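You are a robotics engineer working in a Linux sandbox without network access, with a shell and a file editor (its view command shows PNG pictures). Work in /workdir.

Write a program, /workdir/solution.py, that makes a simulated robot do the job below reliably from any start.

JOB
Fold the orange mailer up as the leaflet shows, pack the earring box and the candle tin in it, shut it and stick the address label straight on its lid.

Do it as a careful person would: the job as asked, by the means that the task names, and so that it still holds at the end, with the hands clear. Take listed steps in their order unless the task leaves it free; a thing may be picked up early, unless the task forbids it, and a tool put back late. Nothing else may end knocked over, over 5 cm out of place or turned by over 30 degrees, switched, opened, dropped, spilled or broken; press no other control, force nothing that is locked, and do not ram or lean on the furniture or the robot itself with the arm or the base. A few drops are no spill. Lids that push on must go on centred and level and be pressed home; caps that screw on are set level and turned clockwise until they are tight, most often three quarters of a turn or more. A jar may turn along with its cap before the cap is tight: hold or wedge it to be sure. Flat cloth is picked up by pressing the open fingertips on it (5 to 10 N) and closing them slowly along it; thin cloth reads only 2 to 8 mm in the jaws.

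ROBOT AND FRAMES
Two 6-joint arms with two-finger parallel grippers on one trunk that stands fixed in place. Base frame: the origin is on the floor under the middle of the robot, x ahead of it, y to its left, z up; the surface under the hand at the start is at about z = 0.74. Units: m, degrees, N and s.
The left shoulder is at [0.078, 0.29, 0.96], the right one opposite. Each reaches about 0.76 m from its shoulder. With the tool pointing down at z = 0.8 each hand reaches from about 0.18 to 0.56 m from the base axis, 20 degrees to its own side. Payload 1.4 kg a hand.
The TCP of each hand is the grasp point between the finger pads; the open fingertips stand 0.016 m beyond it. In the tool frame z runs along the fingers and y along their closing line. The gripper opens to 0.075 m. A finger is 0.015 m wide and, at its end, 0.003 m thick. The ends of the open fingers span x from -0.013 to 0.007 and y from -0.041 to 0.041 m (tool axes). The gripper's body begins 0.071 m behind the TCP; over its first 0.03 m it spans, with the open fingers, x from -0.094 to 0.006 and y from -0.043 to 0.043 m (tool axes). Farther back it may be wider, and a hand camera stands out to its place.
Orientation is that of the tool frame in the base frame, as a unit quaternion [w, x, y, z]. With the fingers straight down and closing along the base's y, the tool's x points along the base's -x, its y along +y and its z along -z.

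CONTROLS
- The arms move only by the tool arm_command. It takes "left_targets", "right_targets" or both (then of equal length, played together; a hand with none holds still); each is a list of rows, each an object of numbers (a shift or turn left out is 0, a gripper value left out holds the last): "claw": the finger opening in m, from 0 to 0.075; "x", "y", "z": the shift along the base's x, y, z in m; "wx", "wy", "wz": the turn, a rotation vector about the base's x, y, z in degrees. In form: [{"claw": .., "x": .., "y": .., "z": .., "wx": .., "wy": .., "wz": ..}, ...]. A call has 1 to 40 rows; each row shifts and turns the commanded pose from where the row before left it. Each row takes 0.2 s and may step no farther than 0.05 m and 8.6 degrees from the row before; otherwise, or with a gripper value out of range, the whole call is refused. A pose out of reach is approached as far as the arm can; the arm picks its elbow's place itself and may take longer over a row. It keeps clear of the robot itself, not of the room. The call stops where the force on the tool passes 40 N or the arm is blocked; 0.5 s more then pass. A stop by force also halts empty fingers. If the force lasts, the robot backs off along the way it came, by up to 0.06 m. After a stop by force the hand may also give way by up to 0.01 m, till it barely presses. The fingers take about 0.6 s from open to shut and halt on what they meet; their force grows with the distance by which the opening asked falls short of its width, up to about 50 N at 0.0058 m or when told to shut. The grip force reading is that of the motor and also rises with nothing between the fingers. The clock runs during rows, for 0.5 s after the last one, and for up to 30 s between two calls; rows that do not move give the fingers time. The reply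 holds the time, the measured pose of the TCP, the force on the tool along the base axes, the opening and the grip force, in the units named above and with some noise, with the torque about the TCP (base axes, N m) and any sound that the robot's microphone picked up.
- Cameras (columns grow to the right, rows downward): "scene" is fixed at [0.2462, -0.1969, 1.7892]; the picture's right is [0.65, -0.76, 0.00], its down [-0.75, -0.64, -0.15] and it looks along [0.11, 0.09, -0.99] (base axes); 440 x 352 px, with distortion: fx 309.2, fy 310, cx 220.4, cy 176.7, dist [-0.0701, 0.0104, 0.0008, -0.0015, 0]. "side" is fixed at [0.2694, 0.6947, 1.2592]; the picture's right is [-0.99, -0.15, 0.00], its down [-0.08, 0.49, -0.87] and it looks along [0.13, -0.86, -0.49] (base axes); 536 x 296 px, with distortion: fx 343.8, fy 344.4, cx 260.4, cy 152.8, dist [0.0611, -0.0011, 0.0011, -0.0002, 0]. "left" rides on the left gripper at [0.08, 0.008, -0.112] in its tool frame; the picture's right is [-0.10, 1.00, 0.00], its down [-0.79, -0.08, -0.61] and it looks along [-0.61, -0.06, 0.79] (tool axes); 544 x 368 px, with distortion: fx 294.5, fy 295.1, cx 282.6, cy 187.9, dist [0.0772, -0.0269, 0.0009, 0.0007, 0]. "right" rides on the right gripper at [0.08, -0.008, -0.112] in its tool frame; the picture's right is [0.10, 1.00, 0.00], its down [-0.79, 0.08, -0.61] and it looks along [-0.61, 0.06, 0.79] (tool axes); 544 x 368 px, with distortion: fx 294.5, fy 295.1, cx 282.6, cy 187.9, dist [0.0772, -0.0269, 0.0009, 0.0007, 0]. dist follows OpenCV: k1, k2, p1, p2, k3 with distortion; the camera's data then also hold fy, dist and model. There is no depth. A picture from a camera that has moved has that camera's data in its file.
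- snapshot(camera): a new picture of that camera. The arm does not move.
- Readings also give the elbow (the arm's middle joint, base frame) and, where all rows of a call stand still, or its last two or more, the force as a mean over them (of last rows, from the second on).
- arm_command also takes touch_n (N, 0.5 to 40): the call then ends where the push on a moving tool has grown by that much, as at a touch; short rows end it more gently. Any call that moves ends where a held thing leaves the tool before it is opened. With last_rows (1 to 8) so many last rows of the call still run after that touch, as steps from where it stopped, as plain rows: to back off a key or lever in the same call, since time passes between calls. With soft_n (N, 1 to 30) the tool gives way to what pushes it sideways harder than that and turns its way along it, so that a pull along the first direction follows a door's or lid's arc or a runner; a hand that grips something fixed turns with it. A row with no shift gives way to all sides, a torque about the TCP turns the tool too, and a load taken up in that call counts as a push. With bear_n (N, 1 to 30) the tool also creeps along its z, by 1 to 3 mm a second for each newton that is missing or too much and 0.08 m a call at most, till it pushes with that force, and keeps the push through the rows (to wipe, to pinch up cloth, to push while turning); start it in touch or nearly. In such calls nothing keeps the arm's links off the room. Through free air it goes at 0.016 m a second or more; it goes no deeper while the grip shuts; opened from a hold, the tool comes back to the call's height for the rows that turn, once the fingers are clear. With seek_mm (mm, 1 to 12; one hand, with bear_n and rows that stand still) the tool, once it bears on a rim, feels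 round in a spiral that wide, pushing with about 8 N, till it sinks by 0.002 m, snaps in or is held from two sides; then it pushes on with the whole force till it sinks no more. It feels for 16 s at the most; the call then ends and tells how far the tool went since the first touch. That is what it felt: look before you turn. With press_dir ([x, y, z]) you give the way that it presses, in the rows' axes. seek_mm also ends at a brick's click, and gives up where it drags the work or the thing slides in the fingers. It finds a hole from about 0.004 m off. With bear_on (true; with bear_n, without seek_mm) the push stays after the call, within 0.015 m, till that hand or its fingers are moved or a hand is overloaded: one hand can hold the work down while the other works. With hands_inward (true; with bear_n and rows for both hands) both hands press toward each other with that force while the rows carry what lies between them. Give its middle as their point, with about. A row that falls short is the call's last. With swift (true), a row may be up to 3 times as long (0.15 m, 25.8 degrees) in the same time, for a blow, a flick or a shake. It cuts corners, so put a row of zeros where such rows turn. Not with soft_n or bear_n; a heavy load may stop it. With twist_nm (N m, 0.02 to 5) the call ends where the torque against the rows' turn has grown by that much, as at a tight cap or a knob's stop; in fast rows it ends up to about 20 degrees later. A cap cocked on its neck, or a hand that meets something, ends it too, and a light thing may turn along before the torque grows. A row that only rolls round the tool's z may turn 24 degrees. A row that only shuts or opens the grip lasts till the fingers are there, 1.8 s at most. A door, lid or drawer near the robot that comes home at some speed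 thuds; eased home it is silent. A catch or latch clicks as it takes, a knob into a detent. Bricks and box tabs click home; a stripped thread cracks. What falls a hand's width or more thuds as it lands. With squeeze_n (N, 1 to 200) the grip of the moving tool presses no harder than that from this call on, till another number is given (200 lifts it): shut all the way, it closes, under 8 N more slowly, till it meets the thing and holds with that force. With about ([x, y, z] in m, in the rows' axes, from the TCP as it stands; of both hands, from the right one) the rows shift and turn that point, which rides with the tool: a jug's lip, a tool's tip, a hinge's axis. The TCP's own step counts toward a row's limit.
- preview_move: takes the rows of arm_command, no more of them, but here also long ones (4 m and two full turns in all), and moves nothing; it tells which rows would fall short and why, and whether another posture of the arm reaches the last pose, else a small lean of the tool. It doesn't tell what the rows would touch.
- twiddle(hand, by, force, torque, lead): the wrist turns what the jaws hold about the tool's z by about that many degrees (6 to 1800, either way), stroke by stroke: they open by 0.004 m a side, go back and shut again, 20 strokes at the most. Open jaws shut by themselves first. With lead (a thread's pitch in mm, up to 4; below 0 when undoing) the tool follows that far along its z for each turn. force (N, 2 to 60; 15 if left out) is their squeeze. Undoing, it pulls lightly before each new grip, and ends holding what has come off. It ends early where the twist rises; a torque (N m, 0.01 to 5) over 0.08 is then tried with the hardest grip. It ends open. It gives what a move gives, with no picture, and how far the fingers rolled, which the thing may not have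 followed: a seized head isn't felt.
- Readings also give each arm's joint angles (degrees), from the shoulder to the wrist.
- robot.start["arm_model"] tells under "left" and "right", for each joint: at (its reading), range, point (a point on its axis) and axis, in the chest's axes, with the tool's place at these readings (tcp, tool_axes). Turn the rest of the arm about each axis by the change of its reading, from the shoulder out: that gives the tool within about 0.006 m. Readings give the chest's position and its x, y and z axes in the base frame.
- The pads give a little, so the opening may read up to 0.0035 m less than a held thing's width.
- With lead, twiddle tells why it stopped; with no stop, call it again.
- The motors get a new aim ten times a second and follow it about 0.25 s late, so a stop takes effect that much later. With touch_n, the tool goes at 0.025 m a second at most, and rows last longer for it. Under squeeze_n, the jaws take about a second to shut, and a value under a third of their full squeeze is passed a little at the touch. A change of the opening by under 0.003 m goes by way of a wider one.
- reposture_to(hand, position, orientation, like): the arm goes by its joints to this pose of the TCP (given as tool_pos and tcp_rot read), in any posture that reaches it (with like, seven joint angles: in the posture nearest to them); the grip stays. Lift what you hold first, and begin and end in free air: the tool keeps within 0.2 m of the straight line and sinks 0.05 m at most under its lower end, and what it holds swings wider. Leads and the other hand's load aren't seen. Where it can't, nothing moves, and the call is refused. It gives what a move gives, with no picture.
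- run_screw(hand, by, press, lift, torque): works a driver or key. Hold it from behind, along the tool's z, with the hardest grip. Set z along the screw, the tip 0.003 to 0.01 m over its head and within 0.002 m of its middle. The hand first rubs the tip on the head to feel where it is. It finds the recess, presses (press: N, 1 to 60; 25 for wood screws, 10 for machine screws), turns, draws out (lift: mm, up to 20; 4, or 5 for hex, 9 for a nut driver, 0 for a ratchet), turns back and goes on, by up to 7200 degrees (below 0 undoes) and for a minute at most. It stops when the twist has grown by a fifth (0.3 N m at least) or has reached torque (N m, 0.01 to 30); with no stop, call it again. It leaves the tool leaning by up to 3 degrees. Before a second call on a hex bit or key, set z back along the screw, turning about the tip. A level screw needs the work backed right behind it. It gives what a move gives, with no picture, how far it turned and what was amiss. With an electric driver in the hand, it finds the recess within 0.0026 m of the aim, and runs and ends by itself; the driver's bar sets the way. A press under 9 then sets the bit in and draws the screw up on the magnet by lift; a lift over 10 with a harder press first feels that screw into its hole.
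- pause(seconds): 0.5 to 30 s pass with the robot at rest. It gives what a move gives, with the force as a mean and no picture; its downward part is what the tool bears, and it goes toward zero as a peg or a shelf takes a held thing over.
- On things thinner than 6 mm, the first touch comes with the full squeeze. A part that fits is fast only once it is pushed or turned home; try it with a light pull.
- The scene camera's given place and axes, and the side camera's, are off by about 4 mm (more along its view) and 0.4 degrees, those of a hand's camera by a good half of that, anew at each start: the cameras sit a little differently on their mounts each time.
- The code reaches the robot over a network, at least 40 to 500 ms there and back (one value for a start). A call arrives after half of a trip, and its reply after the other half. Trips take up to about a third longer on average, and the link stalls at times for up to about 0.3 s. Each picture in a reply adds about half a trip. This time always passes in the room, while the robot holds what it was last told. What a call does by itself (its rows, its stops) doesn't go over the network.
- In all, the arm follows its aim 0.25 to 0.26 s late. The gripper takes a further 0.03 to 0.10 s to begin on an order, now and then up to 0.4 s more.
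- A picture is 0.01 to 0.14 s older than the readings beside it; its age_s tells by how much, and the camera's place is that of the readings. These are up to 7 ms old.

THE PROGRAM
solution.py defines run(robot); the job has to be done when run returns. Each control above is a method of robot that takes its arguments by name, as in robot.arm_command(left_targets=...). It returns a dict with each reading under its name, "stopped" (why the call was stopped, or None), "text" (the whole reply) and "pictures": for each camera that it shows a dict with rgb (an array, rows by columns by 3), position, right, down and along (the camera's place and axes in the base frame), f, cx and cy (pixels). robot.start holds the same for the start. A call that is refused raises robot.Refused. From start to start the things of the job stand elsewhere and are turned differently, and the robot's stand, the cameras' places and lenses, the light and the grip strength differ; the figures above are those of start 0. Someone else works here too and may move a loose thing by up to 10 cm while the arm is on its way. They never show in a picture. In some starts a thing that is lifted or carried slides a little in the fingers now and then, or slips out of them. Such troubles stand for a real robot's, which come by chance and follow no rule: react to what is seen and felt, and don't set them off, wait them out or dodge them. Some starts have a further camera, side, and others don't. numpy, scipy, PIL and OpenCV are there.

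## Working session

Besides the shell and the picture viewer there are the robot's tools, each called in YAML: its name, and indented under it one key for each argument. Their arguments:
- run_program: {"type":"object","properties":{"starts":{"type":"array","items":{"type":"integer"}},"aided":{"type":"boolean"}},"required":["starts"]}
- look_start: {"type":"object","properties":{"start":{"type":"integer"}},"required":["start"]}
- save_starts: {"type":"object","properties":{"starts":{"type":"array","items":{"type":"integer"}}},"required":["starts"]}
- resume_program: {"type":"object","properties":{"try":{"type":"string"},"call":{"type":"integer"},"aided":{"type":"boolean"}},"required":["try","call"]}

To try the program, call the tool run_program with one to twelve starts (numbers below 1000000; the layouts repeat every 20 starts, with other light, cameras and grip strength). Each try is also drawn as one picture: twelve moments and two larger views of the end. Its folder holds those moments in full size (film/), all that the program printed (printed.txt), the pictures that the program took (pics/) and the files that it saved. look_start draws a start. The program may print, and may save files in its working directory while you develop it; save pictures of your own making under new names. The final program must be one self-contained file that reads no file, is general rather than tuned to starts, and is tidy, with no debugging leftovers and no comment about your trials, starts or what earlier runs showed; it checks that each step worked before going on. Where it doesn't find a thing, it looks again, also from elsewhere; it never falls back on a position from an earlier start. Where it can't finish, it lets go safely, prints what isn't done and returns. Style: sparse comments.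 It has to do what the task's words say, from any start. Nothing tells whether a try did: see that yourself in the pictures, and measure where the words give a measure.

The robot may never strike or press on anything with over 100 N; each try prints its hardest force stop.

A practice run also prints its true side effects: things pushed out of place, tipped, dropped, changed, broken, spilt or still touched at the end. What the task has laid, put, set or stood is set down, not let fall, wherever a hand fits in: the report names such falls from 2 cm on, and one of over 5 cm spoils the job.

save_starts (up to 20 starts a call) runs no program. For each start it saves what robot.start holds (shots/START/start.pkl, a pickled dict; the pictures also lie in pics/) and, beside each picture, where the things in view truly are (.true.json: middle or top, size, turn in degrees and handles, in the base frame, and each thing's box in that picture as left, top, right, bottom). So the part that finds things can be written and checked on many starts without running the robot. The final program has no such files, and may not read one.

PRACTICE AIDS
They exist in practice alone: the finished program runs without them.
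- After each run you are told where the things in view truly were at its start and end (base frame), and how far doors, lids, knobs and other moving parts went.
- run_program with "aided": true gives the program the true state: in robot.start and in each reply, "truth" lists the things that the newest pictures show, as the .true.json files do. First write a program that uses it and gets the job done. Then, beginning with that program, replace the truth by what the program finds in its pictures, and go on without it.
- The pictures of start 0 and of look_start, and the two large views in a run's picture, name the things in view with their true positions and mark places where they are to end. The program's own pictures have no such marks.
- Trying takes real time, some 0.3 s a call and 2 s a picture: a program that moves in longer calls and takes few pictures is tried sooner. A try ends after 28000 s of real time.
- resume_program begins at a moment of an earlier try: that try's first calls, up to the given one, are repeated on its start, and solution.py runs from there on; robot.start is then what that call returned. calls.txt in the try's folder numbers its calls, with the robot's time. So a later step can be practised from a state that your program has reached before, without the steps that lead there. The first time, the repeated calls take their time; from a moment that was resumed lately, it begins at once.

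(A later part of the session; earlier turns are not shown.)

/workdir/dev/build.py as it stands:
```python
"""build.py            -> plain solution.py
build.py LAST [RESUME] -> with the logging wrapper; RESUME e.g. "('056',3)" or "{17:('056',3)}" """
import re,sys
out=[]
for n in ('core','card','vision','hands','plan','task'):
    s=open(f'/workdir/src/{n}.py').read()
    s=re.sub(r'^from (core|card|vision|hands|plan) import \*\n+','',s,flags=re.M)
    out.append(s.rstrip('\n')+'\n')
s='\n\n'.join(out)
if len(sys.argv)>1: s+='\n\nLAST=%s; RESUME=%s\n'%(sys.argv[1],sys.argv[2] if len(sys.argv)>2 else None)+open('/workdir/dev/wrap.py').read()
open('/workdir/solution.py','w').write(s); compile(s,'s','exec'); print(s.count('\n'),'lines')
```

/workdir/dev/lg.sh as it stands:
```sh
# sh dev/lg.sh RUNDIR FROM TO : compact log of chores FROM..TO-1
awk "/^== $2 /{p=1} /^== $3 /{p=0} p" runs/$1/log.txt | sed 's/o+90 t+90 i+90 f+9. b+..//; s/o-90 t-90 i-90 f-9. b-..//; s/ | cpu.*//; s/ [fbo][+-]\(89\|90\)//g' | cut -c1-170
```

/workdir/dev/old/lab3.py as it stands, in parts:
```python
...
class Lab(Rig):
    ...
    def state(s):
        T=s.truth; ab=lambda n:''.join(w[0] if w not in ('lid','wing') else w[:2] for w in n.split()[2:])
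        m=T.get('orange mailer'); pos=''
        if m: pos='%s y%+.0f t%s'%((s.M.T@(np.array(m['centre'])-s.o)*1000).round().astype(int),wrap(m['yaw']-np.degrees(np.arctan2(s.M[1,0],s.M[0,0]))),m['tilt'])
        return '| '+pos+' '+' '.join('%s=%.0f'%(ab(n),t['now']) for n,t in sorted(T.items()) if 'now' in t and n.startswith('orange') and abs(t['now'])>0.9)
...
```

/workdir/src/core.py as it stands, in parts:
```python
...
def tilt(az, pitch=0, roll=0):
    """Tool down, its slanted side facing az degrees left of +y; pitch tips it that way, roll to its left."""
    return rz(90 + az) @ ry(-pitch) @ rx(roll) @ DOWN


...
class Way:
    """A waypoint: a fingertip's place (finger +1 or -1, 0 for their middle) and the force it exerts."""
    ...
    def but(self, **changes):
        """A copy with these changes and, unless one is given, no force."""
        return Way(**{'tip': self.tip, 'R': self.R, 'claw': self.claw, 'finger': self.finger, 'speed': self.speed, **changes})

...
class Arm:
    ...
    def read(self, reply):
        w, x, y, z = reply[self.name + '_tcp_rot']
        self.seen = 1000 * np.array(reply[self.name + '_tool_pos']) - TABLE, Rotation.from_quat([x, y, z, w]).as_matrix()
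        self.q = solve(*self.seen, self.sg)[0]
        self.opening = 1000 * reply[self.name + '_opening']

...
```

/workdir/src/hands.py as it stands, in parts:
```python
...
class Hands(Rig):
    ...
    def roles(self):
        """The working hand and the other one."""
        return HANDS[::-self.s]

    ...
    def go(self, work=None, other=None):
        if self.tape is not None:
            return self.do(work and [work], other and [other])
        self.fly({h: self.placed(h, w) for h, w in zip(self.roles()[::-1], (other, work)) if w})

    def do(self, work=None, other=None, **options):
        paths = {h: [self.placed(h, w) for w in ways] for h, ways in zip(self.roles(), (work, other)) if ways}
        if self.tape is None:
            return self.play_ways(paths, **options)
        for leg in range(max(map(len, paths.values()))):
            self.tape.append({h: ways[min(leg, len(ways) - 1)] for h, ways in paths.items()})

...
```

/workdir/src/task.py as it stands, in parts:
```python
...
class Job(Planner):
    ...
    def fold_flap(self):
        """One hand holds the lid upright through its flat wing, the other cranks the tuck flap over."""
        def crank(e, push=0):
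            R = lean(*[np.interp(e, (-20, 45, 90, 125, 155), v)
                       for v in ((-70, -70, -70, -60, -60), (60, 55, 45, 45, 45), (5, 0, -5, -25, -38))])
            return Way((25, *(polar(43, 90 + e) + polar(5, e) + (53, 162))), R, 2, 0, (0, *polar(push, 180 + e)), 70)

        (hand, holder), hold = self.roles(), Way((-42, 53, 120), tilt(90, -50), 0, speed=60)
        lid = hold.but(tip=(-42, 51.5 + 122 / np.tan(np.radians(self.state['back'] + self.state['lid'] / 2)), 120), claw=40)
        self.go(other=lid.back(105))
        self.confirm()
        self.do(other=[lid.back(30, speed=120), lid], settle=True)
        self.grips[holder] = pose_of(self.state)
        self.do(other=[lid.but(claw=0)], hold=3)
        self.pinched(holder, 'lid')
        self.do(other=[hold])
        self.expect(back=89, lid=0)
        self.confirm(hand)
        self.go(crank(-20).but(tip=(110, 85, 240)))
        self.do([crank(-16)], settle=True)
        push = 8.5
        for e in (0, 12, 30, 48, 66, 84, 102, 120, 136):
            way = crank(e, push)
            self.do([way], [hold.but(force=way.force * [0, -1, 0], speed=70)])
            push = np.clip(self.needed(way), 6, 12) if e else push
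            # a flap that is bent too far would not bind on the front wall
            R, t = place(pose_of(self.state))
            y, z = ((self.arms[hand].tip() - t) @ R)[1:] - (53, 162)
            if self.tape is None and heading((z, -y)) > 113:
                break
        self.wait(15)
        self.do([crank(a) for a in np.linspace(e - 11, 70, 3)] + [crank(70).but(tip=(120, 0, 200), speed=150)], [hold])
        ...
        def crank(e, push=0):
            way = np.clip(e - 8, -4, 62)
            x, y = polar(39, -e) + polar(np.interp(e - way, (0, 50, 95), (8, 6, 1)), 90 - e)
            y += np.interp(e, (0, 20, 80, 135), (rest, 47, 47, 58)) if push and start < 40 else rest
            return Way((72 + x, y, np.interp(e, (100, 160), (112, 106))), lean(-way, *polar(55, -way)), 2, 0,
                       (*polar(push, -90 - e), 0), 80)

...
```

View /workdir/v/p33.png

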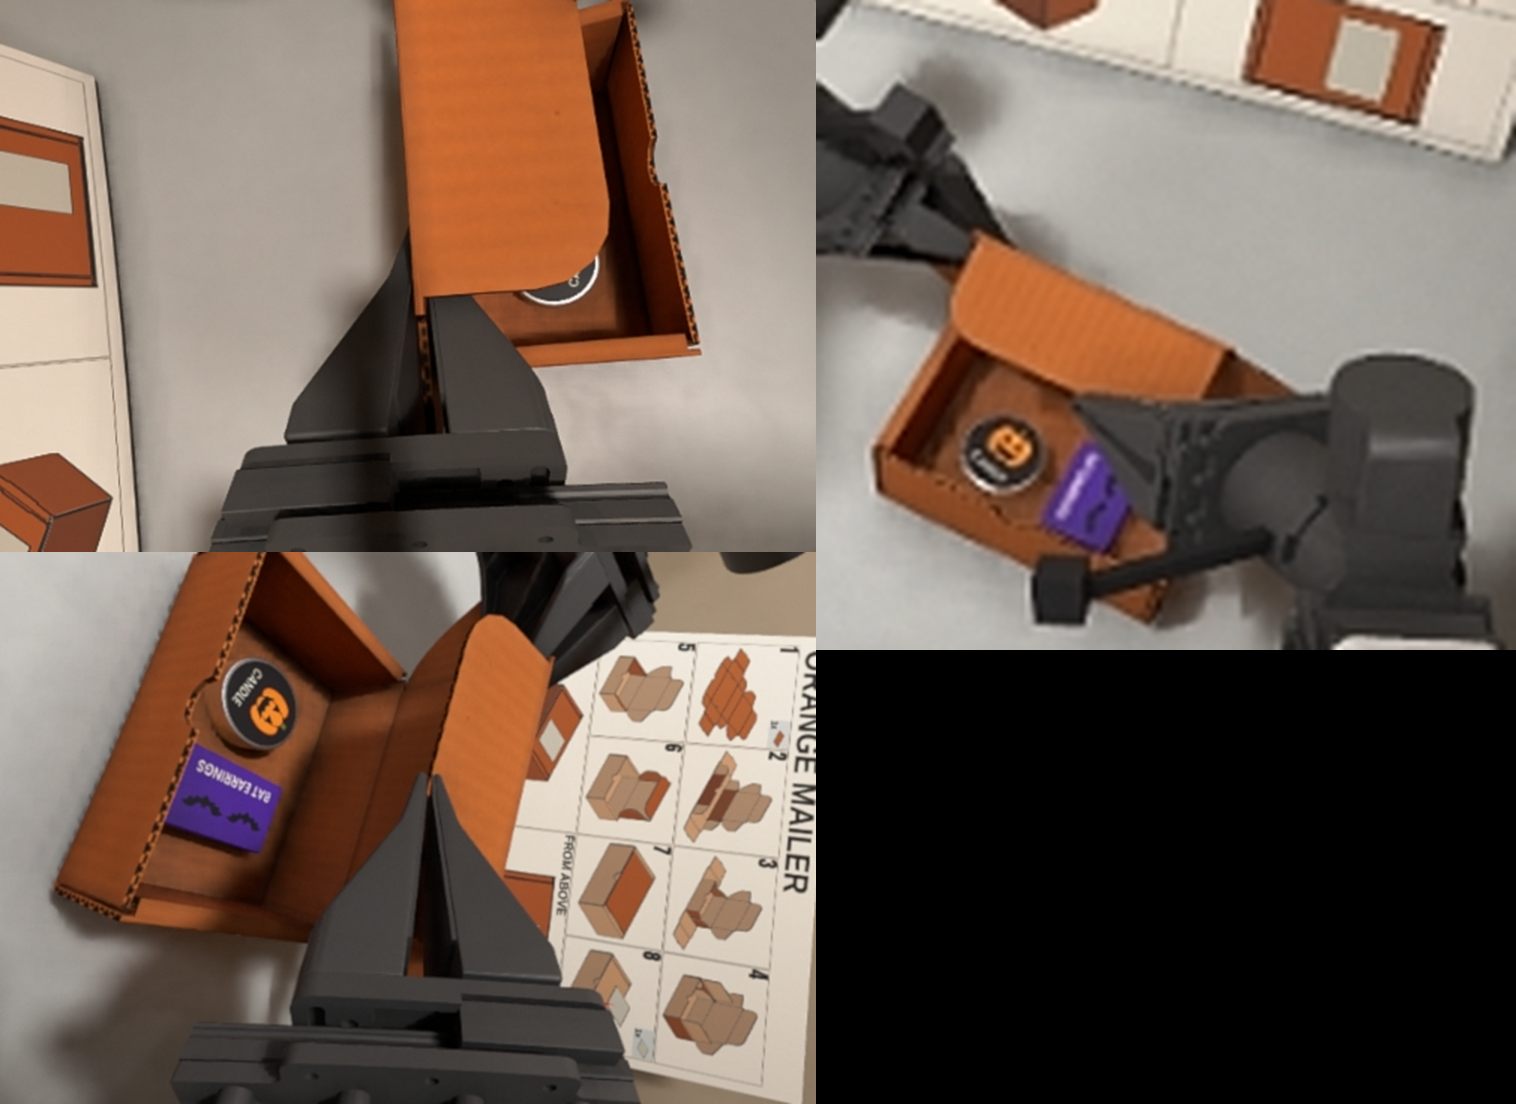

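```bash
cd /workdir && for d in runs/083_start* runs/086_start*; do r=$(basename $d); echo "### $r"; sh dev/lg.sh $r 12 13 | cut -c1-150 | sed -n 2,40p | grep -v "^  !" | awk 'NR<=20' ; done 2>/dev/null | head -120
```

```text
### 083_start109
  AT 470 (436 80 -81) s -1 leeway 15
  LOOK 472 (434 78 -81)  F91 B87 L4   | true (-5 4 -0) L3 t+94 t-94 i-85
    473 r(42 53 120) e(-0 -0 0) F(1 -1 1) o39.7 | (-4 2 -0) 
    474 r(42 53 120) e(0 -0 -0) F(1 1 1) o2.4 | (-4 2 -0) 
    475 r(42 53 120) e(0 -0 -0) F(1 0 2) o2.4 | (-4 2 -0) 
  LOOK 477 l (436 80 -81)  F89 B89   | true (-4 1 -0) B88 t+94 i+85 t-94
    481 l(-25 70 202) e(1 0 0) F(-0 3 -1) o2.8 | (-5 2 -0) 
    482 l(-25 58 205) e(2 -11 -5)r(-2 -0 -1) F(-1 6 0) o2.6 r(42 53 120) e(2 9 2)r(3 -0 -0) F(1 -9 -0) o2.1 | (-5 14 1) T15
    483 l(-25 49 205) e(2 -7 -6) F(-1 8 -1) o2.5 r(42 53 120) e(2 8 2)r(4 -0 0) F(0 -6 0) o2.1 | (-5 13 1) T18
    484 l(-25 36 202) e(0 -0 -6) F(-0 7 2) o2.5 r(42 53 120) e(0 6 1)r(3 -0 1) F(1 -4 -0) o2.1 | (-6 9 2) T24
    485 l(-25 24 194) e(0 -1 -8) F(0 7 3) o2.5 r(42 53 120) e(1 5 0)r(4 -0 1) F(1 -6 -0) o2.1 | (-6 9 2) T47
    486 l(-25 16 184) e(-1 -4 -11)r(-1 2 -0) F(-0 4 3) o2.4 r(42 53 120) e(-0 5 0)r(3 -0 1) F(1 -5 2) o2.1 | (-6 8 2) T74
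    487 l(-25 11 171) e(-4 -9 -16)r(-3 2 0) F(-0 2 2) o2.8 r(42 53 120) e(-3 4 0)r(2 -0 0) F(1 4 2) o2.1 | (-7 7 1) T96
    488 l(-25 10 158) e(-4 -6 -14)r(-2 1 1) F(1 0 2) o2.8 r(42 53 120) e(-3 3 0)r(2 -0 0) F(-1 2 2) o2.1 | (-7 7 1) T108
    489 l(-25 13 145) e(-5 -5 -9)r(-2 1 0) F(-2 -1 5) o2.7 r(42 53 120) e(-4 3 -0)r(2 -0 0) F(1 3 2) o2.1 | (-7 8 -0) T118
    491 l(-120 -0 200) e(-0 -1 -2) F(1 -0 -2) o2.8 r(42 53 120) e(-1 4 -0) F(0 -2 1) o2.1 | (-7 7 -0) T70
    492 r(42 53 120) e(-1 2 -2) F(-0 1 0) o29.9 | (-7 7 -0) 
    493 r(122 53 187) e(0 -1 -4) F(-1 2 -1) o29.9 | (-7 7 -0) 
  LOOK 498 l r (441 84 -81)  F87 B90 T71   | true (-4 2 0) L3 T70 t+94 i+85 t-94
### 083_start121
  SHOVE 428 (387 -21 -92) (440 40 -90)
  LOOK 431 (387 -21 -92)  F88 B84 L7 t+90 i+90 f+66  | true (-3 8 -0) F90 B86 L4 t+95 i+84 t-95
    434 r(44 -52 32) e(0 0 -0) F(1 -0 2) o45.8 | (-3 8 -0) 
    435 r(44 -52 32) e(0 0 -0) F(0 -0 1) o2.2 | (-3 8 -0) 
    436 r(-17 1 32) e(4 -1 1) F(4 -2 -1) o2.2 | (-60 59 2) 
    437 r(44 -57 32) e(1 0 -0) F(-1 2 0) o38.0 | (-0 -1 0) 
    438 r(48 -60 85) e(2 0 2) F(-2 3 -1) o38.0 | (-0 -1 0) 
  LOOK 444 l r (431 37 -90)  F89 B86 L5 t+90 i+90 f+66  | true (-3 8 0) L5 t+95 t-95 i-84
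  AT 444 (431 37 -90) s 1 leeway 28
  LOOK 446 (431 38 -90)  F89 B85 L6 t+90 i+90 f+66  | true (-2 8 0) L5 t+95 i+85 t-95
    449 l(-42 55 120) e(-0 -0 -4) F(-0 0 -0) o39.5 | (-3 8 0) 
    450 l(-42 55 120) e(-1 -0 -4) F(-0 0 1) o2.3 | (-2 8 0) 
    451 l(-42 53 120) e(-1 2 -4) F(-0 1 -2) o2.3 | (-2 8 0) 
  LOOK 453 r (430 37 -90)  F89 B88 t+90 i+90 f+66  | true (-3 9 -0) B86 L4 t+95 t-95 i-84
    457 r(25 70 202) e(-1 1 0) F(0 2 -0) o1.1 | (-3 8 -0) 
    458 r(25 58 205) e(-4 -8 -2)r(-1 0 1) F(1 9 1) o0.7 l(-42 54 120) e(-3 12 1)r(4 0 0) F(0 -5 -2) o2.3 | (-3 24 -0) T15
    459 r(25 49 205) e(-3 -4 -4) F(0 9 0) o0.6 l(-42 54 120) e(-2 11 1)r(4 0 -0) F(-0 -5 -3) o2.1 | (-3 23 -1) T19
    460 r(25 36 202) e(-1 -1 -7) F(1 7 1) o0.6 l(-42 54 120) e(-1 7 -2)r(4 1 -1) F(0 -5 -2) o2.1 | (-3 16 -2) T27
    461 r(25 24 194) e(-2 -2 -11) F(-2 8 2) o0.6 l(-42 54 120) e(-1 7 -2)r(4 1 -1) F(-1 -1 -1) o2.1 | (-3 16 -2) L9 T55
    462 r(25 16 184) e(0 -12 -20)r(-3 -2 1) F(-0 3 2) o1.1 l(-42 54 120) e(-0 7 -2)r(3 1 -1) F(-0 1 -3) o2.2 | (-2 15 -1) T88
### 083_start139
  AT 404 (404 39 278) s -1 leeway 24
  LOOK 406 (402 39 278)  F89 B87 L3   | true (1 -3 -0) t+94 t-94 i-85
    409 r(42 54 120) e(1 0 -2) F(1 -2 0) o39.7 | (1 -4 -0) 
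    410 r(42 54 120) e(-0 1 -2) F(1 -0 2) o2.0 | (1 -3 -0) 
    411 r(42 53 120) e(0 2 -2) F(0 1 -2) o2.3 | (1 -3 -0) 
  LOOK 413 l (404 39 278)  F90 B89   | true (1 -3 -0) B88 L3 t+94 i+85 t-94
    417 l(-25 70 202) e(0 0 1) F(0 2 -0) o1.9 | (1 -3 -0) 
    418 l(-25 58 205) e(2 -10 -1)r(-1 -1 -2) F(-1 8 -0) o1.5 r(42 52 120) e(2 12 2)r(4 -0 -0) F(-0 -3 -2) o2.1 | (1 12 1) T16
    419 l(-25 49 205) e(2 -6 -4) F(1 4 0) o1.4 r(42 52 120) e(2 12 2)r(4 -0 0) F(-1 -4 -2) o2.1 | (1 12 1) T21
    420 l(-25 36 202) e(1 -3 -8) F(2 7 3) o1.4 r(42 52 120) e(1 10 1)r(4 -1 1) F(-2 -5 -1) o2.1 | (1 9 1) L6 T35
    421 l(-25 24 194) e(-0 -1 -10) F(1 8 1) o1.4 r(42 52 120) e(-1 8 -0)r(4 -1 1) F(-0 -3 -2) o2.1 | (1 6 1) T53
    422 l(-25 16 184) e(-1 -4 -10)r(-1 1 -0) F(1 2 4) o1.6 r(42 52 120) e(-1 7 -0)r(4 -1 1) F(-1 4 -1) o2.1 | (-0 5 1) T73
    423 l(-25 11 171) e(-4 -9 -15)r(-3 2 -0) F(1 3 3) o2.0 r(42 52 120) e(-1 6 -1)r(3 -1 0) F(-0 1 -2) o2.1 | (-0 4 1) T95
    424 l(-25 10 158) e(-4 -6 -11)r(-2 2 -0) F(1 1 0) o2.0 r(42 52 120) e(-2 5 -1)r(2 -1 0) F(-1 2 -2) o2.1 | (-2 3 -0) T106
    425 l(-25 13 145) e(-5 -3 -10)r(-2 2 1) F(-1 -2 3) o2.0 r(42 52 120) e(-3 4 -1)r(2 -1 0) F(-1 4 -1) o2.1 | (-2 3 -0) T120
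    427 l(-120 0 200) e(0 -1 -0) F(0 -1 -2) o2.0 r(42 52 120) e(-1 5 -1)r(1 -1 -0) F(0 1 -1) o2.4 | (0 2 -0) L4 T72
    428 r(42 52 120) e(0 1 -2) F(-0 0 -0) o29.9 | (0 1 -0) 
    429 r(122 52 187) e(2 -1 -1) F(-1 0 -2) o29.9 | (0 1 -0) 
  LOOK 434 l r (409 40 278)  F89 B90 T72   | true (1 -4 0) L4 T72 t+94 i+86 t-94
### 083_start30
  AT 375 (406 18 267) s 1 leeway 28
  LOOK 377 (405 12 267)  F89 B86 L6   | true (-3 3 -1) L5 t+94 i+85 t-94
    380 l(-42 54 120) e(1 -0 1) F(-0 0 1) o39.5 | (3 2 -1) 
    381 l(-42 54 120) e(1 -0 -0) F(-1 0 2) o2.0 | (2 3 -1) 
    382 l(-42 53 120) e(1 1 -0) F(-1 2 -1) o2.0 | (3 2 -1) 
  LOOK 384 r (405 15 267)  F89 B89   | true (0 3 -1) B86 L4 t+94 t-94 i-85
    388 r(25 70 202) e(1 -1 -1) F(0 1 -1) o1.9 | (0 3 -1) 
    389 r(25 58 205) e(-3 -12 -2)r(-1 0 2) F(1 9 -1) o1.6 l(-44 53 120) e(-1 9 5)r(4 -0 -1) F(-1 -5 -2) o2.0 | (1 16 -2) t3 T16
    390 r(25 49 205) e(-3 -7 -3) F(1 8 1) o1.4 l(-44 53 120) e(-1 9 5)r(4 -0 -1) F(-0 -4 -1) o2.2 | (1 16 -3) t3 T20
    391 r(25 36 202) e(0 -2 -6) F(-1 10 2) o1.4 l(-44 53 120) e(1 6 2)r(4 0 -2) F(-1 -5 -1) o2.2 | (2 11 -3) T28
    392 r(25 24 194) e(0 -1 -9) F(-2 6 3) o1.4 l(-44 53 120) e(2 5 1)r(4 1 -2) F(-1 -1 -2) o2.2 | (1 8 -3) L9 T47
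    393 r(25 16 184) e(3 -8 -12)r(-2 -2 0) F(-0 2 4) o1.5 l(-44 53 120) e(2 4 1)r(3 1 -2) F(1 1 -2) o2.1 | (1 7 -3) T78
    394 r(25 11 171) e(5 -11 -17)r(-3 -3 0) F(-2 3 2) o1.7 l(-44 53 120) e(2 3 1)r(2 0 -1) F(0 1 -1) o2.1 | (2 6 -2) T99
    395 r(25 10 158) e(5 -7 -13)r(-2 -2 0) F(-0 2 2) o1.6 l(-44 53 120) e(3 3 1)r(2 0 -1) F(-0 3 -0) o2.1 | (2 6 -2) L6 T108
    396 r(25 13 145) e(5 -8 -5)r(-2 -1 1) F(1 -2 5) o1.6 l(-44 53 120) e(4 1 -0)r(1 0 -1) F(-0 3 -0) o2.1 | (3 5 -1) T113
    398 r(120 0 200) e(1 1 1) F(-1 2 -0) o1.6 l(-44 53 120) e(2 1 -0) F(0 -0 -1) o2.1 | (1 4 -1) T67
    399 l(-44 53 120) e(2 1 0) F(1 2 -0) o30.2 | (1 4 -1) 
    400 l(-125 53 187) e(1 -0 0) F(1 -1 -1) o30.2 | (1 4 -1) 
  LOOK 406 l r (405 15 267)  F93 B89 T69   | true (1 4 -1) T67 t+94 i+85 t-94
### 083_start58
  AT 364 (408 20 -93) s 1 leeway 20
  LOOK 366 (410 14 -93)  F92 B83 L12   | true (-8 3 -0) L4 t+95 i+85 t-94
    369 l(-42 52 120) e(1 1 1) F(-0 0 1) o39.6 | (-2 5 -0) 
    370 l(-42 52 120) e(1 1 0) F(-0 1 1) o2.3 | (-1 6 -0) 
    371 l(-42 53 120) e(1 0 0) F(0 -3 0) o2.3 | (-1 6 -0) 
  LOOK 373 r (409 20 -92)  F89 B89   | true (-1 5 -1) B88 L3 t+95 t-94 i-85
    377 r(25 70 202) e(1 0 -2) F(0 -1 1) o1.3 | (-1 5 -1) 
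    378 r(25 58 205) e(-3 -7 -1) F(1 7 -1) o0.9 l(-42 53 120) e(-1 15 6)r(4 0 0) F(-1 -3 -0) o2.3 | (-1 25 -1) t3 T16
    379 r(25 49 205) e(-3 -5 -3) F(0 6 0) o0.7 l(-42 53 120) e(-0 13 5)r(5 0 -1) F(0 -5 -0) o2.3 | (-2 24 -2) t3 T18
    380 r(25 36 202) e(-2 -2 -5) F(-2 8 3) o0.6 l(-42 53 120) e(1 8 3)r(4 0 -1) F(1 -6 -1) o2.3 | (-1 15 -3) T26
    381 r(25 24 194) e(-2 -1 -9) F(-1 7 3) o0.6 l(-42 53 120) e(1 7 2)r(4 1 -1) F(-1 -3 -0) o2.3 | (-3 14 -3) T51
    382 r(25 16 184) e(1 -14 -16)r(-3 -2 1) F(0 1 3) o0.9 l(-42 53 120) e(2 7 2)r(3 1 -1) F(0 0 -1) o2.3 | (-1 12 -2) T86
    383 r(25 11 171) e(4 -13 -18)r(-3 -2 1) F(-0 1 2) o0.9 l(-42 53 120) e(2 6 1)r(2 1 -0) F(1 -4 0) o2.3 | (-1 12 -1) T99
    384 r(25 10 158) e(5 -8 -15)r(-2 -2 1) F(0 1 3) o0.9 l(-42 53 120) e(2 5 1)r(2 1 -0) F(1 0 0) o2.3 | (-1 11 -1) T110
    385 r(25 13 145) e(3 -8 -7)r(-2 -1 1) F(2 -3 4) o0.9 l(-42 53 120) e(2 5 1)r(1 1 -0) F(-0 2 0) o2.3 | (-2 12 0) T114
    387 r(120 -0 200) e(1 2 3) F(-0 3 -0) o0.9 l(-42 53 120) e(-0 7 1) F(-0 -1 -0) o2.3 | (-3 13 0) T68
    388 l(-42 53 120) e(-1 6 1) F(0 0 -1) o30.1 | (-3 13 0) 
    389 l(-122 53 187) e(-1 0 1) F(-0 1 -2) o30.1 | (-3 13 0) 
  LOOK 395 l r (417 21 -92)  F89 B90 T69   | true (-1 5 -0) L3 T68 t+95 i+85 t-94
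### 083_start69
### 083_start84
  SHOVE 408 (408 25 -71) (440 40 -90)
  LOOK 411 (407 25 -71)  F93 B87 L7   | true (-4 -1 0) F90 B88 L5 t+94 t-94 i-85
    414 l(-44 -52 32) e(0 -0 0) F(-0 -0 1) o45.9 | (-4 -2 0) 
    415 l(-44 -52 32) e(0 -0 0) F(-0 0 1) o2.3 | (-3 -1 0) 
    416 l(-62 -0 32) e(-1 0 0) F(-1 -2 0) o2.3 | (-9 34 -18) 
    417 l(-44 -57 32) e(-1 -1 -0) F(1 2 -1) o38.2 | (-5 -2 1) 
    418 l(-55 -60 85) e(-2 -0 3) F(1 0 -2) o38.2 | (-5 -2 1) 
  LOOK 423 l r (440 42 -90)  F89 B87 L6   | true (-3 -2 1) L5 t+94 t-94 i-85
  AT 423 (440 42 -90) s 1 leeway 27
  LOOK 425 (440 43 -90)  F89 B87 L7   | true (-2 -2 1) L5 t+94 i+85 t-94
    427 l(-42 51 120) e(-0 0 1) F(0 -1 0) o39.9 | (-3 -2 1) 
    428 l(-42 51 120) e(-1 -0 -1) F(1 -2 1) o2.1 | (-3 -6 1) L3
    429 l(-42 53 120) e(-1 -1 -0) F(-0 -3 0) o2.1 | (-3 -5 1) 
  LOOK 431 r (438 43 -90)  F94 B89   | true (-2 -3 1) B88 L3 t+94 t-94 i-85
    434 r(25 70 202) e(0 -0 -0) F(-1 3 0) o1.8 | (-2 -2 1) 
    435 r(25 58 205) e(-2 -9 -2) F(1 9 0) o1.6 l(-41 55 120) e(-3 12 5)r(4 1 -1) F(-1 -8 -2) o2.2 | (-4 17 -1) t3 T16
    436 r(25 49 205) e(-2 -4 -4) F(1 8 1) o1.3 l(-41 55 120) e(-3 12 5)r(5 1 -1) F(-0 -6 -0) o2.2 | (-4 17 -1) T22
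```

```bash
cd /workdir && python - <<'E'
p='src/task.py'; s=open(p).read()
a='''        (hand, holder), hold = self.roles(), Way((-42, 53, 120), tilt(90, -50), 0, speed=60)
        lid = hold.but(tip=(-42, 51.5 + 122 / np.tan(np.radians(self.state['back'] + self.state['lid'] / 2)), 120), claw=40)
'''
b='''        # a half-bent flap gets more room over the holding finger, and less push while it is still slack
        bent = self.state['flap'] if self.state['flap'] > 20 else 0
        height = 112 if bent else 120
        (hand, holder), hold = self.roles(), Way((-42, 53, height), tilt(90, -50), 0, speed=60)
        sway = (height + 2) / np.tan(np.radians(self.state['back'] + self.state['lid'] / 2))
        lid = hold.but(tip=(-42, 51.5 + sway, height), claw=40)
'''
assert a in s; s=s.replace(a,b)
a='''        self.go(crank(-20).but(tip=(110, 85, 240)))
        self.do([crank(-16)], settle=True)
        push = 8.5
        for e in (0, 12, 30, 48, 66, 84, 102, 120, 136):
            way = crank(e, push)
'''
b='''        self.go(crank(bent - 20).but(tip=(110, 85, 240)))
        self.do([crank(bent - 16)], settle=True)
        push = 8.5
        for e in (e for e in (0, 12, 30, 48, 66, 84, 102, 120, 136) if e >= min(bent, 84)):
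            way = crank(e, min(push, 2 + 0.12 * abs(e - bent)) if bent else push)
'''
assert a in s; s=s.replace(a,b)
open(p,'w').write(s)
E
grep -n "def rehearse" -A22 src/plan.py; grep -n "^== 1[23] " runs/086_start*/log.txt runs/083_start{30,58,109}/log.txt; cat dev/mock.py | head -70
```

```text
18:    def rehearse(self, s, *stages, state=None):
19-        """The moments of these stages in the mailer's frame (waypoints, edges, panels), and the state they leave."""
20-        kept = self.state, self.s, self.grips
21-        self.state, self.s, self.grips, moments = posed(state or self.state, (0, 0, 0)), s, {}, []
22-        for stage in stages:
23-            self.tape, ways = [{'card': shape(self.state)}], {}
24-            stage()
25-            for entry in self.tape:
26-                if 'card' in entry:
27-                    panels = stack(panel_boxes(entry['card']))
28-                    moments.append(({}, rim_of(entry['card'])[0][::5], panels))
29-                else:
30-                    ways = {**ways, **entry}
31-                    moments.append((ways, None, panels))
32-        outcome, self.tape = posed(self.state, pose_of(kept[0])), None
33-        self.state, self.s, self.grips = kept
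34-        return moments, outcome
35-
36-    def margins(self, moment, R, t):
37-        """How far the moment stays from each limit with the mailer in this place."""
38-        ways, rim, panels = moment
39-        if not ways:
40-            points = rim @ R.T + t
runs/086_start1012/log.txt:213:== 12 the tuck flap call 386 t 808 cpu 39
runs/086_start1012/log.txt:233:== 13 the right lid wing call 416 t 875 cpu 41
runs/086_start1014/log.txt:194:== 12 the tuck flap call 344 t 647 cpu 32
runs/086_start1014/log.txt:221:== 13 the right lid wing call 387 t 733 cpu 36
runs/086_start1015/log.txt:229:== 12 the tuck flap call 411 t 755 cpu 41
runs/086_start1015/log.txt:249:== 13 the right lid wing call 442 t 819 cpu 43
runs/083_start30/log.txt:212:== 12 the tuck flap call 375 t 743 cpu 35
runs/083_start30/log.txt:232:== 13 the right lid wing call 406 t 811 cpu 37
runs/083_start58/log.txt:202:== 12 the tuck flap call 364 t 618 cpu 32
runs/083_start58/log.txt:222:== 13 the right lid wing call 395 t 676 cpu 34
runs/083_start109/log.txt:261:== 12 the tuck flap call 470 t 843 cpu 42
runs/083_start109/log.txt:281:== 13 the right lid wing call 498 t 900 cpu 44
import sys,pickle,time,traceback; sys.path.insert(0,'/workdir/src'); sys.path.insert(0,'/workdir/dev')
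from task import *
import plan,tools,hands
np.set_printoptions(suppress=True,precision=0,linewidth=200)
class M:
    class Refused(Exception): pass
    def __init__(s,d): s.start=d; s.P={h:[*Arm(h,d).seen,75] for h in HANDS}; s.t=0; s.n=0; s.w=2.2
    def reply(s):
        r={'stopped':None,'text':'click'}; s.n+=1
        for h,(p,R,c) in s.P.items():
            x,y,z,w=Rotation.from_matrix(R).as_quat(); r.update({h+'_tool_pos':(p+TABLE)/1000,h+'_tcp_rot':[w,x,y,z],h+'_opening':max(c,s.w)/1000})
        return r
    def arm_command(s,**k):
        for h in HANDS:
            for r in k.get(h+'_targets',()):
                p,R,c=s.P[h]; s.P[h]=[p+1000*np.array([r['x'],r['y'],r['z']]),turn([r['wx'],r['wy'],r['wz']])@R,r['claw']*1000]
                q,room=solve(*s.P[h][:2],SIDE[h])
                if min(room,(q-LIMITS[:,0]).min(),(LIMITS[:,1]-q).min())<0: s.bad=getattr(s,'bad',0)+1
        s.t+=.2*max(len(k.get(h+'_targets',())) for h in HANDS)+.8
        return s.reply()
    def pause(s,seconds): s.t+=seconds; return s.reply()
class J(Job):
    def survey(s):
        n=s.n; T=tools.truth(n); P=lambda k:np.array([*np.array(T[k]['centre'][:2])*1000,T[k]['yaw']])
        s.state=posed(FLAT,P('orange mailer')); s.things={k:P(k) for k in (BOX,TIN,LABEL)}
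        pic=s.robot.start['pictures']['scene']
        s.room=Room([View(pic,*camera_of(pic),[a.body() for a in s.arms.values()],(1,1))],[],s.state,s.things)
        s.room.front=FRONT.get(n,s.room.front); s.fly(PARK)
        s.out('room',s.room.front,s.room.right,pose_of(s.state))
    def out(s,*a):
        if V: print('   ',*a)
    def look(s,*h,**k): s.pics+=(1+len(h))*(s.tape is None)
    def confirm(s,*h): s.pics+=s.tape is None
    def view(s,*a): s.pics+=1
    def label_skew(s): return 0
    def lid_gap(s): return 0
    def label_turn(s,jaws):
        import task; task.hug=lambda *a:(np.array([0,0,SPIN]),1); v=s.view; s.view=lambda *a:type('V',(),{'orange':1})
        w=s.watch; got=[]; s.watch=lambda *a,**k:got.append(w(*a,**k)) or got[-1]
        r=Job.label_turn(s,jaws); del s.view,s.watch; s.moves+=' V%d '%len(got[0]); return r
    def squared(s,jaws,spin):
        r=Job.squared(s,jaws,spin); s.moves+='%s>%s '%(jaws,(r[0],int(r[2]))); return r
    def take_label(s,jaws,d): pass
    def settle(s,*a,**k): pass
    def seek(s,name,views=()):
        if name not in s.things: s.things[name]=np.r_[s.last[:2]+OFF*s.fresh*np.array([-1,1 if name==TIN else -1]),s.state['yaw']+90]; s.fresh=0
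    def pick(s,name,hand,way,width):
        plan.find=lambda *a:(s.things[name],2); pw=s.play_ways
        def f(p,**k):
            if k.get('squeeze_n')==20: s.robot.w=width
            pw(p,**k)
        s.play_ways=f; s.out('pick',name,s.things[name],hand,round(s.ease(hand,way,name))); Job.pick(s,name,hand,way,width); del s.play_ways; s.moves+='p'
    def put(s,name,hand,way): s.out('put',way.tip); Job.put(s,name,hand,way); s.robot.w=2.2; s.last=way.tip; s.fresh=1
    def slide(s,a,b):
        Job.slide(s,a,b)
        if s.tape is None: s.moves+='D'; R,t=place(pose_of(s.state)); s.last=R@np.r_[(a+b)*(s.s,1),0]+t
    def shove(s,path):
        r=Job.shove(s,path); s.out('shove',path[0],'->',pose_of(s.state),'of',path[-1]); s.moves+='s'; return r
    def why(s,moments,pose):
        R,t=place(pose); r=min((m,k,j) for k,mo in enumerate(moments) for j,m in enumerate(s.margins(mo,R,t)))
        return '%.0f #%d.%d/%d %s'%(*r,len(moments),{h[0]:w.tip.round().astype(int).tolist() for h,w in moments[r[1]][0].items()} if r[0]<ENOUGH else '')
    def arrange(s,stages,plans):
        try: Job.arrange(s,stages,plans)
        finally:
            m=s.rehearse(s.s,*stages)[0]; l=s.leeway(list(m),pose_of(s.state)); s.moves+='%.0f '%l
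            s.out('at',pose_of(s.state),'s',s.s,s.why(m,pose_of(s.state)))
    def play_ways(s,p,settle=False,**k): Job.play_ways(s,p,**k)
    def recover(s,t): raise RuntimeError(t)
FRONT={}; import os; SPIN=float(os.environ.get('SPIN',0)); OFF=float(os.environ.get('OFF',0))
V='-v' in sys.argv
```

```bash
cd /workdir && sh dev/lg.sh 086_start1014 12 13 | cut -c1-140; (for n in 13 4 7 16; do OMP_NUM_THREADS=1 python dev/mock.py $n & done; wait) 2>&1 | cut -c1-250 | tail -12; python dev/build.py 12 "('086',12)" && sed -i 's/height = 112 if bent else 120/height = 112 if bent else 127/' solution.py && grep -n "height = 112" solution.py
```

```text
== 12 the tuck flap call 344 t 647 cpu 32
  SHOVE 344 (379 -21 -91) (420 40 -90)
  LOOK 347 (378 -19 -92)  F96 B87 L5   | true (3 -2 1) F90 B87 L5 t+94 i+85 t-95
    350 r(44 -52 32) e(1 -1 -0) F(0 0 0) o45.8 | (1 -3 -0) 
    351 r(44 -52 32) e(1 -1 -1) F(1 -1 2) o2.2 | (1 -4 -1) 
    352 r(-17 -11 32) e(3 -2 1) F(2 -3 0) o2.2 | (-60 35 -0) 
    353 r(44 -57 32) e(0 2 1) F(-1 2 0) o38.3 | (2 -4 -1) 
    354 r(55 -60 85) e(1 -1 0) F(-0 0 -1) o38.3 | (2 -4 -1) 
  LOOK 359 l r (418 39 -90)  F94 B86 L7   | true (1 -2 -1) L6 t+94 t-95 i-85
  AT 359 (418 39 -90) s 1 leeway 26
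  LOOK 361 (419 40 -91)  F95 B87 L6   | true (2 -3 -0) L6 t+94 i+85 t-95
    362 l(-42 52 120) e(0 -1 0) F(-1 -1 1) o40.0 | (1 -2 -1) 
    363 l(-42 52 120) e(1 -1 -0) F(-1 -0 1) o2.5 | (2 -5 0) L3
    364 l(-42 53 120) e(1 -1 -1) F(0 -5 1) o2.5 | (2 -5 0) 
  LOOK 366 r (416 39 -90)  F95 B89   | true (2 -3 0) B87 L3 t+94 t-95 i-85
    370 r(25 70 202) e(-1 2 -2) F(1 2 -0) o1.6 | (2 -3 0) 
    371 r(25 58 205) e(-3 -8 -8)r(-2 -0 1) F(1 8 -0) o1.0 l(-42 56 120) e(-1 8 2)r(3 -1 -0) F(-0 -7 1) o2.5 | (2 8 -1) T16
    372 r(25 49 205) e(-2 -3 -11) F(1 5 -1) o0.9 l(-42 56 120) e(0 7 2)r(3 -0 -1) F(-1 -5 -1) o2.2 | (2 8 -2) T19
    373 r(25 36 202) e(-0 2 -10) F(-0 7 3) o1.1 l(-42 56 120) e(2 5 1)r(4 -0 -2) F(-1 -7 0) o2.2 | (2 5 -3) L7 T23
    374 r(25 24 194) e(-0 4 -12)r(1 -2 -0) F(0 6 4) o0.7 l(-42 56 120) e(2 5 0)r(4 -0 -2) F(-1 -5 0) o2.2 | (2 5 -3) T48
    375 r(25 16 184) e(3 -8 -19)r(-2 -2 -0) F(0 1 4) o1.7 l(-42 56 120) e(2 5 0)r(3 -0 -1) F(1 -5 -0) o2.2 | (3 3 -2) T87
    376 r(25 11 171) e(6 -8 -24)r(-3 -3 -0) F(-1 2 2) o1.6 l(-42 56 120) e(2 6 -0)r(2 -0 -0) F(-0 1 1) o2.2 | (4 2 -1) t3 T104
    377 r(25 10 158) e(7 -4 -19)r(-2 -2 -0) F(-1 -1 2) o1.6 l(-42 56 120) e(4 4 -1) F(1 1 0) o2.2 | (4 2 -1) T113
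    379 r(120 -0 200) e(3 3 2) F(-0 3 -0) o1.5 l(-42 56 120) e(-0 6 -0) F(-0 -1 1) o2.2 | (1 5 1) L4 T67
    380 l(-42 56 120) e(-0 5 -1) F(0 -1 0) o30.0 | (1 5 0) 
    381 l(-122 56 187) e(-0 -1 -4) F(1 -1 -2) o30.0 | (1 5 0) 
  LOOK 387 l r (423 39 -89)  F93 B90 T69   | true (1 -2 -1) L5 T67 t+94 i+85 t-95
4 front 327 ppss30 30 30 s24 24 28 26 30 30 30 p30 p21 29 25 s19 19 30  V1 (48, 1, -8)>(48, -8)  | t 820 calls 339 pics 111 cpu 16 bad 0
7 front 219 pps26 30 26 s24 24 15 26 30 30 30 p30 p21 29 25 s19 19 30  V1 (48, 1, 0)>(48, 0)  | t 819 calls 332 pics 106 cpu 17 bad 0
13 front 273 ps30 30 30 s24 25 s28 s30 30 30 30 p30 p15 30 30 s18 18 29  V1 (48, -1, 0)>(48, 0)  | t 824 calls 340 pics 113 cpu 18 bad 0
16 front 168 ss17 21 17 s19 s24 s11 s30 30 30 28 p28 ps30 30 s30 s18 18 20  V1 (48, -1, -16)>(48, -16)  | t 883 calls 364 pics 129 cpu 23 bad 0
2492 lines
2019:        height = 112 if bent else 127
```

resume_program:
  try: "086_start1014"
  call: 344
  aided: true

```text
start 1014: the program ran to its end; ended at 795 s after 71 calls; force stops 0; side effects: none; picture: runs/094_start1014/film.png
truly, at the start (base frame, m): orange mailer middle [0.407, 0.051, 0.741], turned -81.0 degrees; earring box middle [0.326, 0.33, 0.748], turned -99.0 degrees; orange mailer inside top [0.411, 0.051, 0.743], turned -81.0 degrees; candle tin middle [0.434, 0.349, 0.748], turned 16.0 degrees; address label middle [0.583, -0.211, 0.815], turned -74.0 degrees; orange mailer right front ear middle [0.346, -0.063, 0.741], turned to -0.0 degrees (shut 90.0, open 0.0); orange mailer front wall middle [0.328, 0.038, 0.741], turned to 0.0 degrees (shut 90.0, open 0.0); orange mailer left inner wall middle [0.379, 0.225, 0.741], turned to -0.0 degrees (shut 90.0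, open 0.0); orange mailer left wall top middle [0.384, 0.194, 0.741], turned to -0.0 degrees (shut 90.0, open 0.0); orange mailer left outer wall middle [0.389, 0.162, 0.741], turned to -0.0 degrees (shut 90.0, open 0.0); orange mailer left front ear middle [0.313, 0.139, 0.741], turned to -0.0 degrees (shut 90.0, open 0.0); orange mailer right outer wall middle [0.426, -0.06, 0.741], turned to -0.0 degrees (shut 90.0, open 0.0); orange mailer right wall top middle [0.431, -0.092, 0.741], turned to -0.0 degrees (shut 90.0, open 0.0); orange mailer left back ear middle [0.469, 0.165, 0.741], turned to 0.0 degrees (shut 90.0, open 0.0); orange mailer right inner wall middle [0.436, -0.123, 0.741], turned to -0.0 degrees (shut 90.0, open 0.0); orange mailer right back ear middle [0.502, -0.037, 0.741], turned to 0.0 degrees (shut 90.0, open 0.0)
truly, at the end (base frame, m): orange mailer middle [0.419, 0.041, 0.741], turned -89.0 degrees; earring box middle [0.414, 0.015, 0.751], turned -179.0 degrees; orange mailer inside top [0.423, 0.042, 0.743], turned -89.0 degrees; candle tin middle [0.415, 0.073, 0.751], turned 2.0 degrees; address label middle [0.583, -0.211, 0.815], turned -74.0 degrees; orange mailer right lid wing middle [0.47, -0.051, 0.85], turned to 1.2 degrees (shut 90.0, open 0.0); orange mailer left lid wing middle [0.469, 0.135, 0.85], turned to -0.9 degrees (shut 90.0, open 0.0); orange mailer tuck flap middle [0.441, 0.042, 0.903], turned to 75.7 degrees (shut 90.0, open 0.0); orange mailer right wall top middle [0.42, -0.039, 0.799], turned to 94.1 degrees (shut 90.0, open 0.0); orange mailer left wall top middle [0.418, 0.122, 0.799], turned to 94.6 degrees (shut 90.0, open 0.0); orange mailer right front ear middle [0.39, -0.039, 0.769], turned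 to 89.4 degrees (shut 90.0, open 0.0); orange mailer right outer wall middle [0.42, -0.042, 0.771], turned to 89.5 degrees (shut 90.0, open 0.0); orange mailer right inner wall middle [0.42, -0.035, 0.771], turned to 85.2 degrees (shut 90.0, open 0.0); orange mailer left front ear middle [0.388, 0.121, 0.769], turned to 89.4 degrees (shut 90.0, open 0.0); orange mailer lid middle [0.47, 0.042, 0.849], turned to 6.9 degrees (shut 90.0, open 0.0); orange mailer right back ear middle [0.45, -0.038, 0.77], turned to 89.4 degrees (shut 90.0, open 0.0)
truly, parts that move: orange mailer right front ear turns from 90 (shut) to 0 (open) degrees: -0 at the start, -0 to 161.6 on the way, 89.4 at the end; orange mailer front wall turns from 90 (shut) to 0 (open) degrees: 0 at the start, 0 to 105.4 on the way, 89.2 at the end; orange mailer left inner wall turns from 90 (shut) to 0 (open) degrees: -0 at the start, -0 to 107.8 on the way, 84.7 at the end; orange mailer left wall top turns from 90 (shut) to 0 (open) degrees: -0 at the start, -0 to 98.3 on the way, 94.6 at the end; orange mailer left outer wall turns from 90 (shut) to 0 (open) degrees: -0 at the start, -0.2 to 90.4 on the way, 89.5 at the end; orange mailer left front ear turns from 90 (shut) to 0 (open) degrees: -0 at the start, -0 to 162.8 on the way, 89.4 at the end; orange mailer right outer wall turns from 90 (shut) to 0 (open) degrees: -0 at the start, -0.1 to 90.4 on the way, 89.5 at the end; orange mailer right wall top turns from 90 (shut) to 0 (open) degrees: -0 at the start, -0 to 94.4 on the way, 94.1 at the end
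reached the end
```

```bash
cd /workdir && sh dev/lg.sh $(ls runs | tail -1) 12 13 | cut -c1-140
```

```text
== 12 the tuck flap call 344 t 647 cpu 1
  SHOVE 344 (379 -21 -91) (420 40 -90)
  LOOK 347 (378 -19 -92)  F96 B87 L5   | true (3 -2 1) F90 B87 L5 t+94 i+85 t-95
    350 r(44 -52 32) e(-1 -1 0) F(-0 0 1) o46.1 | (1 -3 -0) 
    351 r(44 -52 32) e(-0 -2 -2) F(2 -1 1) o2.1 | (-0 -5 -0) 
    352 r(-17 -11 32) e(2 -3 1) F(2 -2 -0) o2.1 | (-60 33 1) 
    353 r(44 -57 32) e(-1 0 1) F(0 1 -1) o38.2 | (1 -7 0) 
    354 r(55 -60 85) e(-0 -1 2) F(0 0 -2) o38.2 | (1 -7 0) 
  LOOK 359 l r (416 40 -90)  F94 B86 L7   | true (1 -3 0) L6 t+94 t-95 i-85
  AT 359 (416 40 -90) s 1 leeway 26
  LOOK 361 (416 41 -90)  F95 B87 L7   | true (2 -3 0) L6 t+94 i+85 t-95
    362 l(-42 52 127) e(1 -1 -0) F(-1 0 1) o40.1 | (1 -3 0) 
    363 l(-42 52 127) e(1 -0 -0) F(-1 -0 2) o2.1 | (1 -5 0) L3
    364 l(-42 53 127) e(1 -1 -0) F(0 -4 -0) o2.1 | (1 -5 0) 
  LOOK 366 r (414 40 -90)  F94 B89   | true (1 -3 0) B87 L3 t+94 t-95 i-85
    370 r(25 70 202) e(-0 -0 0) F(0 0 2) o2.1 | (2 -3 0) 
    371 r(25 58 205) e(-2 -8 -8)r(-1 -0 1) F(1 7 -2) o1.0 l(-42 55 127) e(-0 10 1)r(3 -1 -0) F(-1 -2 -0) o2.1 | (2 10 -1) T16
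    372 r(25 49 205) e(-1 -4 -9) F(-1 9 -1) o0.9 l(-42 55 127) e(1 8 1)r(4 -1 -1) F(-0 -6 -0) o2.3 | (3 8 -2) L6 T19
    373 r(25 36 202) e(-0 0 -10)r(1 -1 0) F(1 8 2) o1.1 l(-42 55 127) e(1 5 0)r(4 -0 -1) F(-1 -6 1) o2.3 | (2 4 -2) T29
    374 r(25 24 194) e(-0 2 -12)r(1 -1 -0) F(-2 5 2) o1.1 l(-42 55 127) e(2 5 0)r(4 -0 -2) F(-0 -3 0) o2.3 | (3 4 -2) T51
    375 r(25 16 184) e(3 -5 -16)r(-2 -2 0) F(-0 4 4) o1.5 l(-42 55 127) e(2 5 -0)r(3 -0 -1) F(-0 -1 -1) o2.1 | (3 3 -2) T83
    376 r(25 11 171) e(4 -10 -13)r(-3 -1 1) F(0 -2 4) o1.7 l(-42 55 127) e(2 5 -0)r(2 -0 -1) F(-1 1 0) o2.1 | (4 2 -1) T90
    377 r(25 10 158) e(2 -9 -1)r(-2 1 2) F(2 -0 6) o1.5 l(-42 55 127) e(3 5 -1)r(2 -1 -1) F(0 2 1) o2.1 | (4 2 -1) t3 
    378 r(25 13 145) e(0 -6 8)r(-1 2 3) F(4 -4 8) o1.5 l(-42 55 127) e(0 8 -2)r(2 -1 0) F(-1 5 0) o2.1 | (1 4 0) t7 L13
    379 r(25 20 135) e(-1 -2 15)r(0 3 4) F(5 -10 11) o1.5 l(-42 55 127) e(-3 12 -3)r(2 -0 1) F(-2 7 -0) o2.1 | (-2 4 2) t16 L21 T93
    381 r(120 0 200) e(3 0 -1) F(-1 1 -0) o1.4 l(-42 55 127) e(-3 9 -1)r(1 -1 2) F(-2 1 2) o2.2 | (-1 5 1) t6 L9 T55
    382 l(-42 55 127) e(0 2 -3) F(0 1 1) o30.3 | (-2 5 1) 
    383 l(-122 55 194) e(1 -3 -4) F(1 -1 -2) o30.3 | (-2 5 1) 
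  LOOK 389 l r (422 43 -89)  F93 B92 T58   | true (1 -3 -0) L8 T55 t+94 i+85 t-95
  AT 389 (422 43 -89) s 1 leeway 30
  LOOK 391 (422 43 -89)  F93 B92 T58   | true (1 -3 -0) L8 T55 t+94 t-95 i-85
    394 l(-42 47 112) e(0 3 2) F(-0 1 0) o39.7 | (1 -3 -0) 
    395 l(-42 47 112) e(0 3 2) F(-0 0 2) o2.1 | (2 -7 1) L4
    396 l(-42 53 112) e(1 1 2) F(1 -3 1) o2.1 | (2 -6 -0) 
  LOOK 398 r (421 42 -89)  F95 B89 T58   | true (1 -5 -0) B87 L5 T55 t+94 t-95 i-85
    401 r(25 28 197) e(-0 0 -1) F(-1 2 -1) o2.8 | (1 -5 -0) 
    402 r(25 16 184) e(3 -2 -5) F(0 4 1) o2.8 l(-42 54 112) e(1 3 2) F(-0 -2 0) o2.1 | (1 -4 -0) T73
    403 r(25 11 171) e(6 -3 -10)r(-1 -2 -0) F(-1 3 2) o2.5 l(-42 54 112) e(0 3 3) F(-0 -2 -1) o2.1 | (1 -3 -0) t3 L6 T94
    404 r(25 10 158) e(6 -0 -11)r(-1 -2 -1) F(-1 2 3) o2.5 l(-42 54 112) e(2 2 2) F(-0 2 1) o2.1 | (1 -3 -0) t3 T110
    405 r(25 13 145) e(7 3 -10)r(-1 -2 -1) F(-0 2 2) o3.3 l(-42 54 112) e(2 2 2) F(-0 2 1) o2.1 | (1 -3 -0) t3 T126
    407 r(120 0 200) e(5 0 -0) F(-1 1 -1) o3.3 l(-42 54 112) e(1 3 2) F(-0 -1 0) o2.1 | (1 -3 -0) t3 T76
    408 l(-42 54 112) e(1 4 2) F(0 1 0) o30.0 | (1 -2 -0) 
    409 l(-123 54 179) e(1 0 4) F(0 2 -1) o30.0 | (1 -2 -0) 
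  LOOK 415 l r (421 42 -89)  F94 B91 T78   | true (1 -2 -0) L7 T76 t+94 i+85 t-95
END 415 794.3
```

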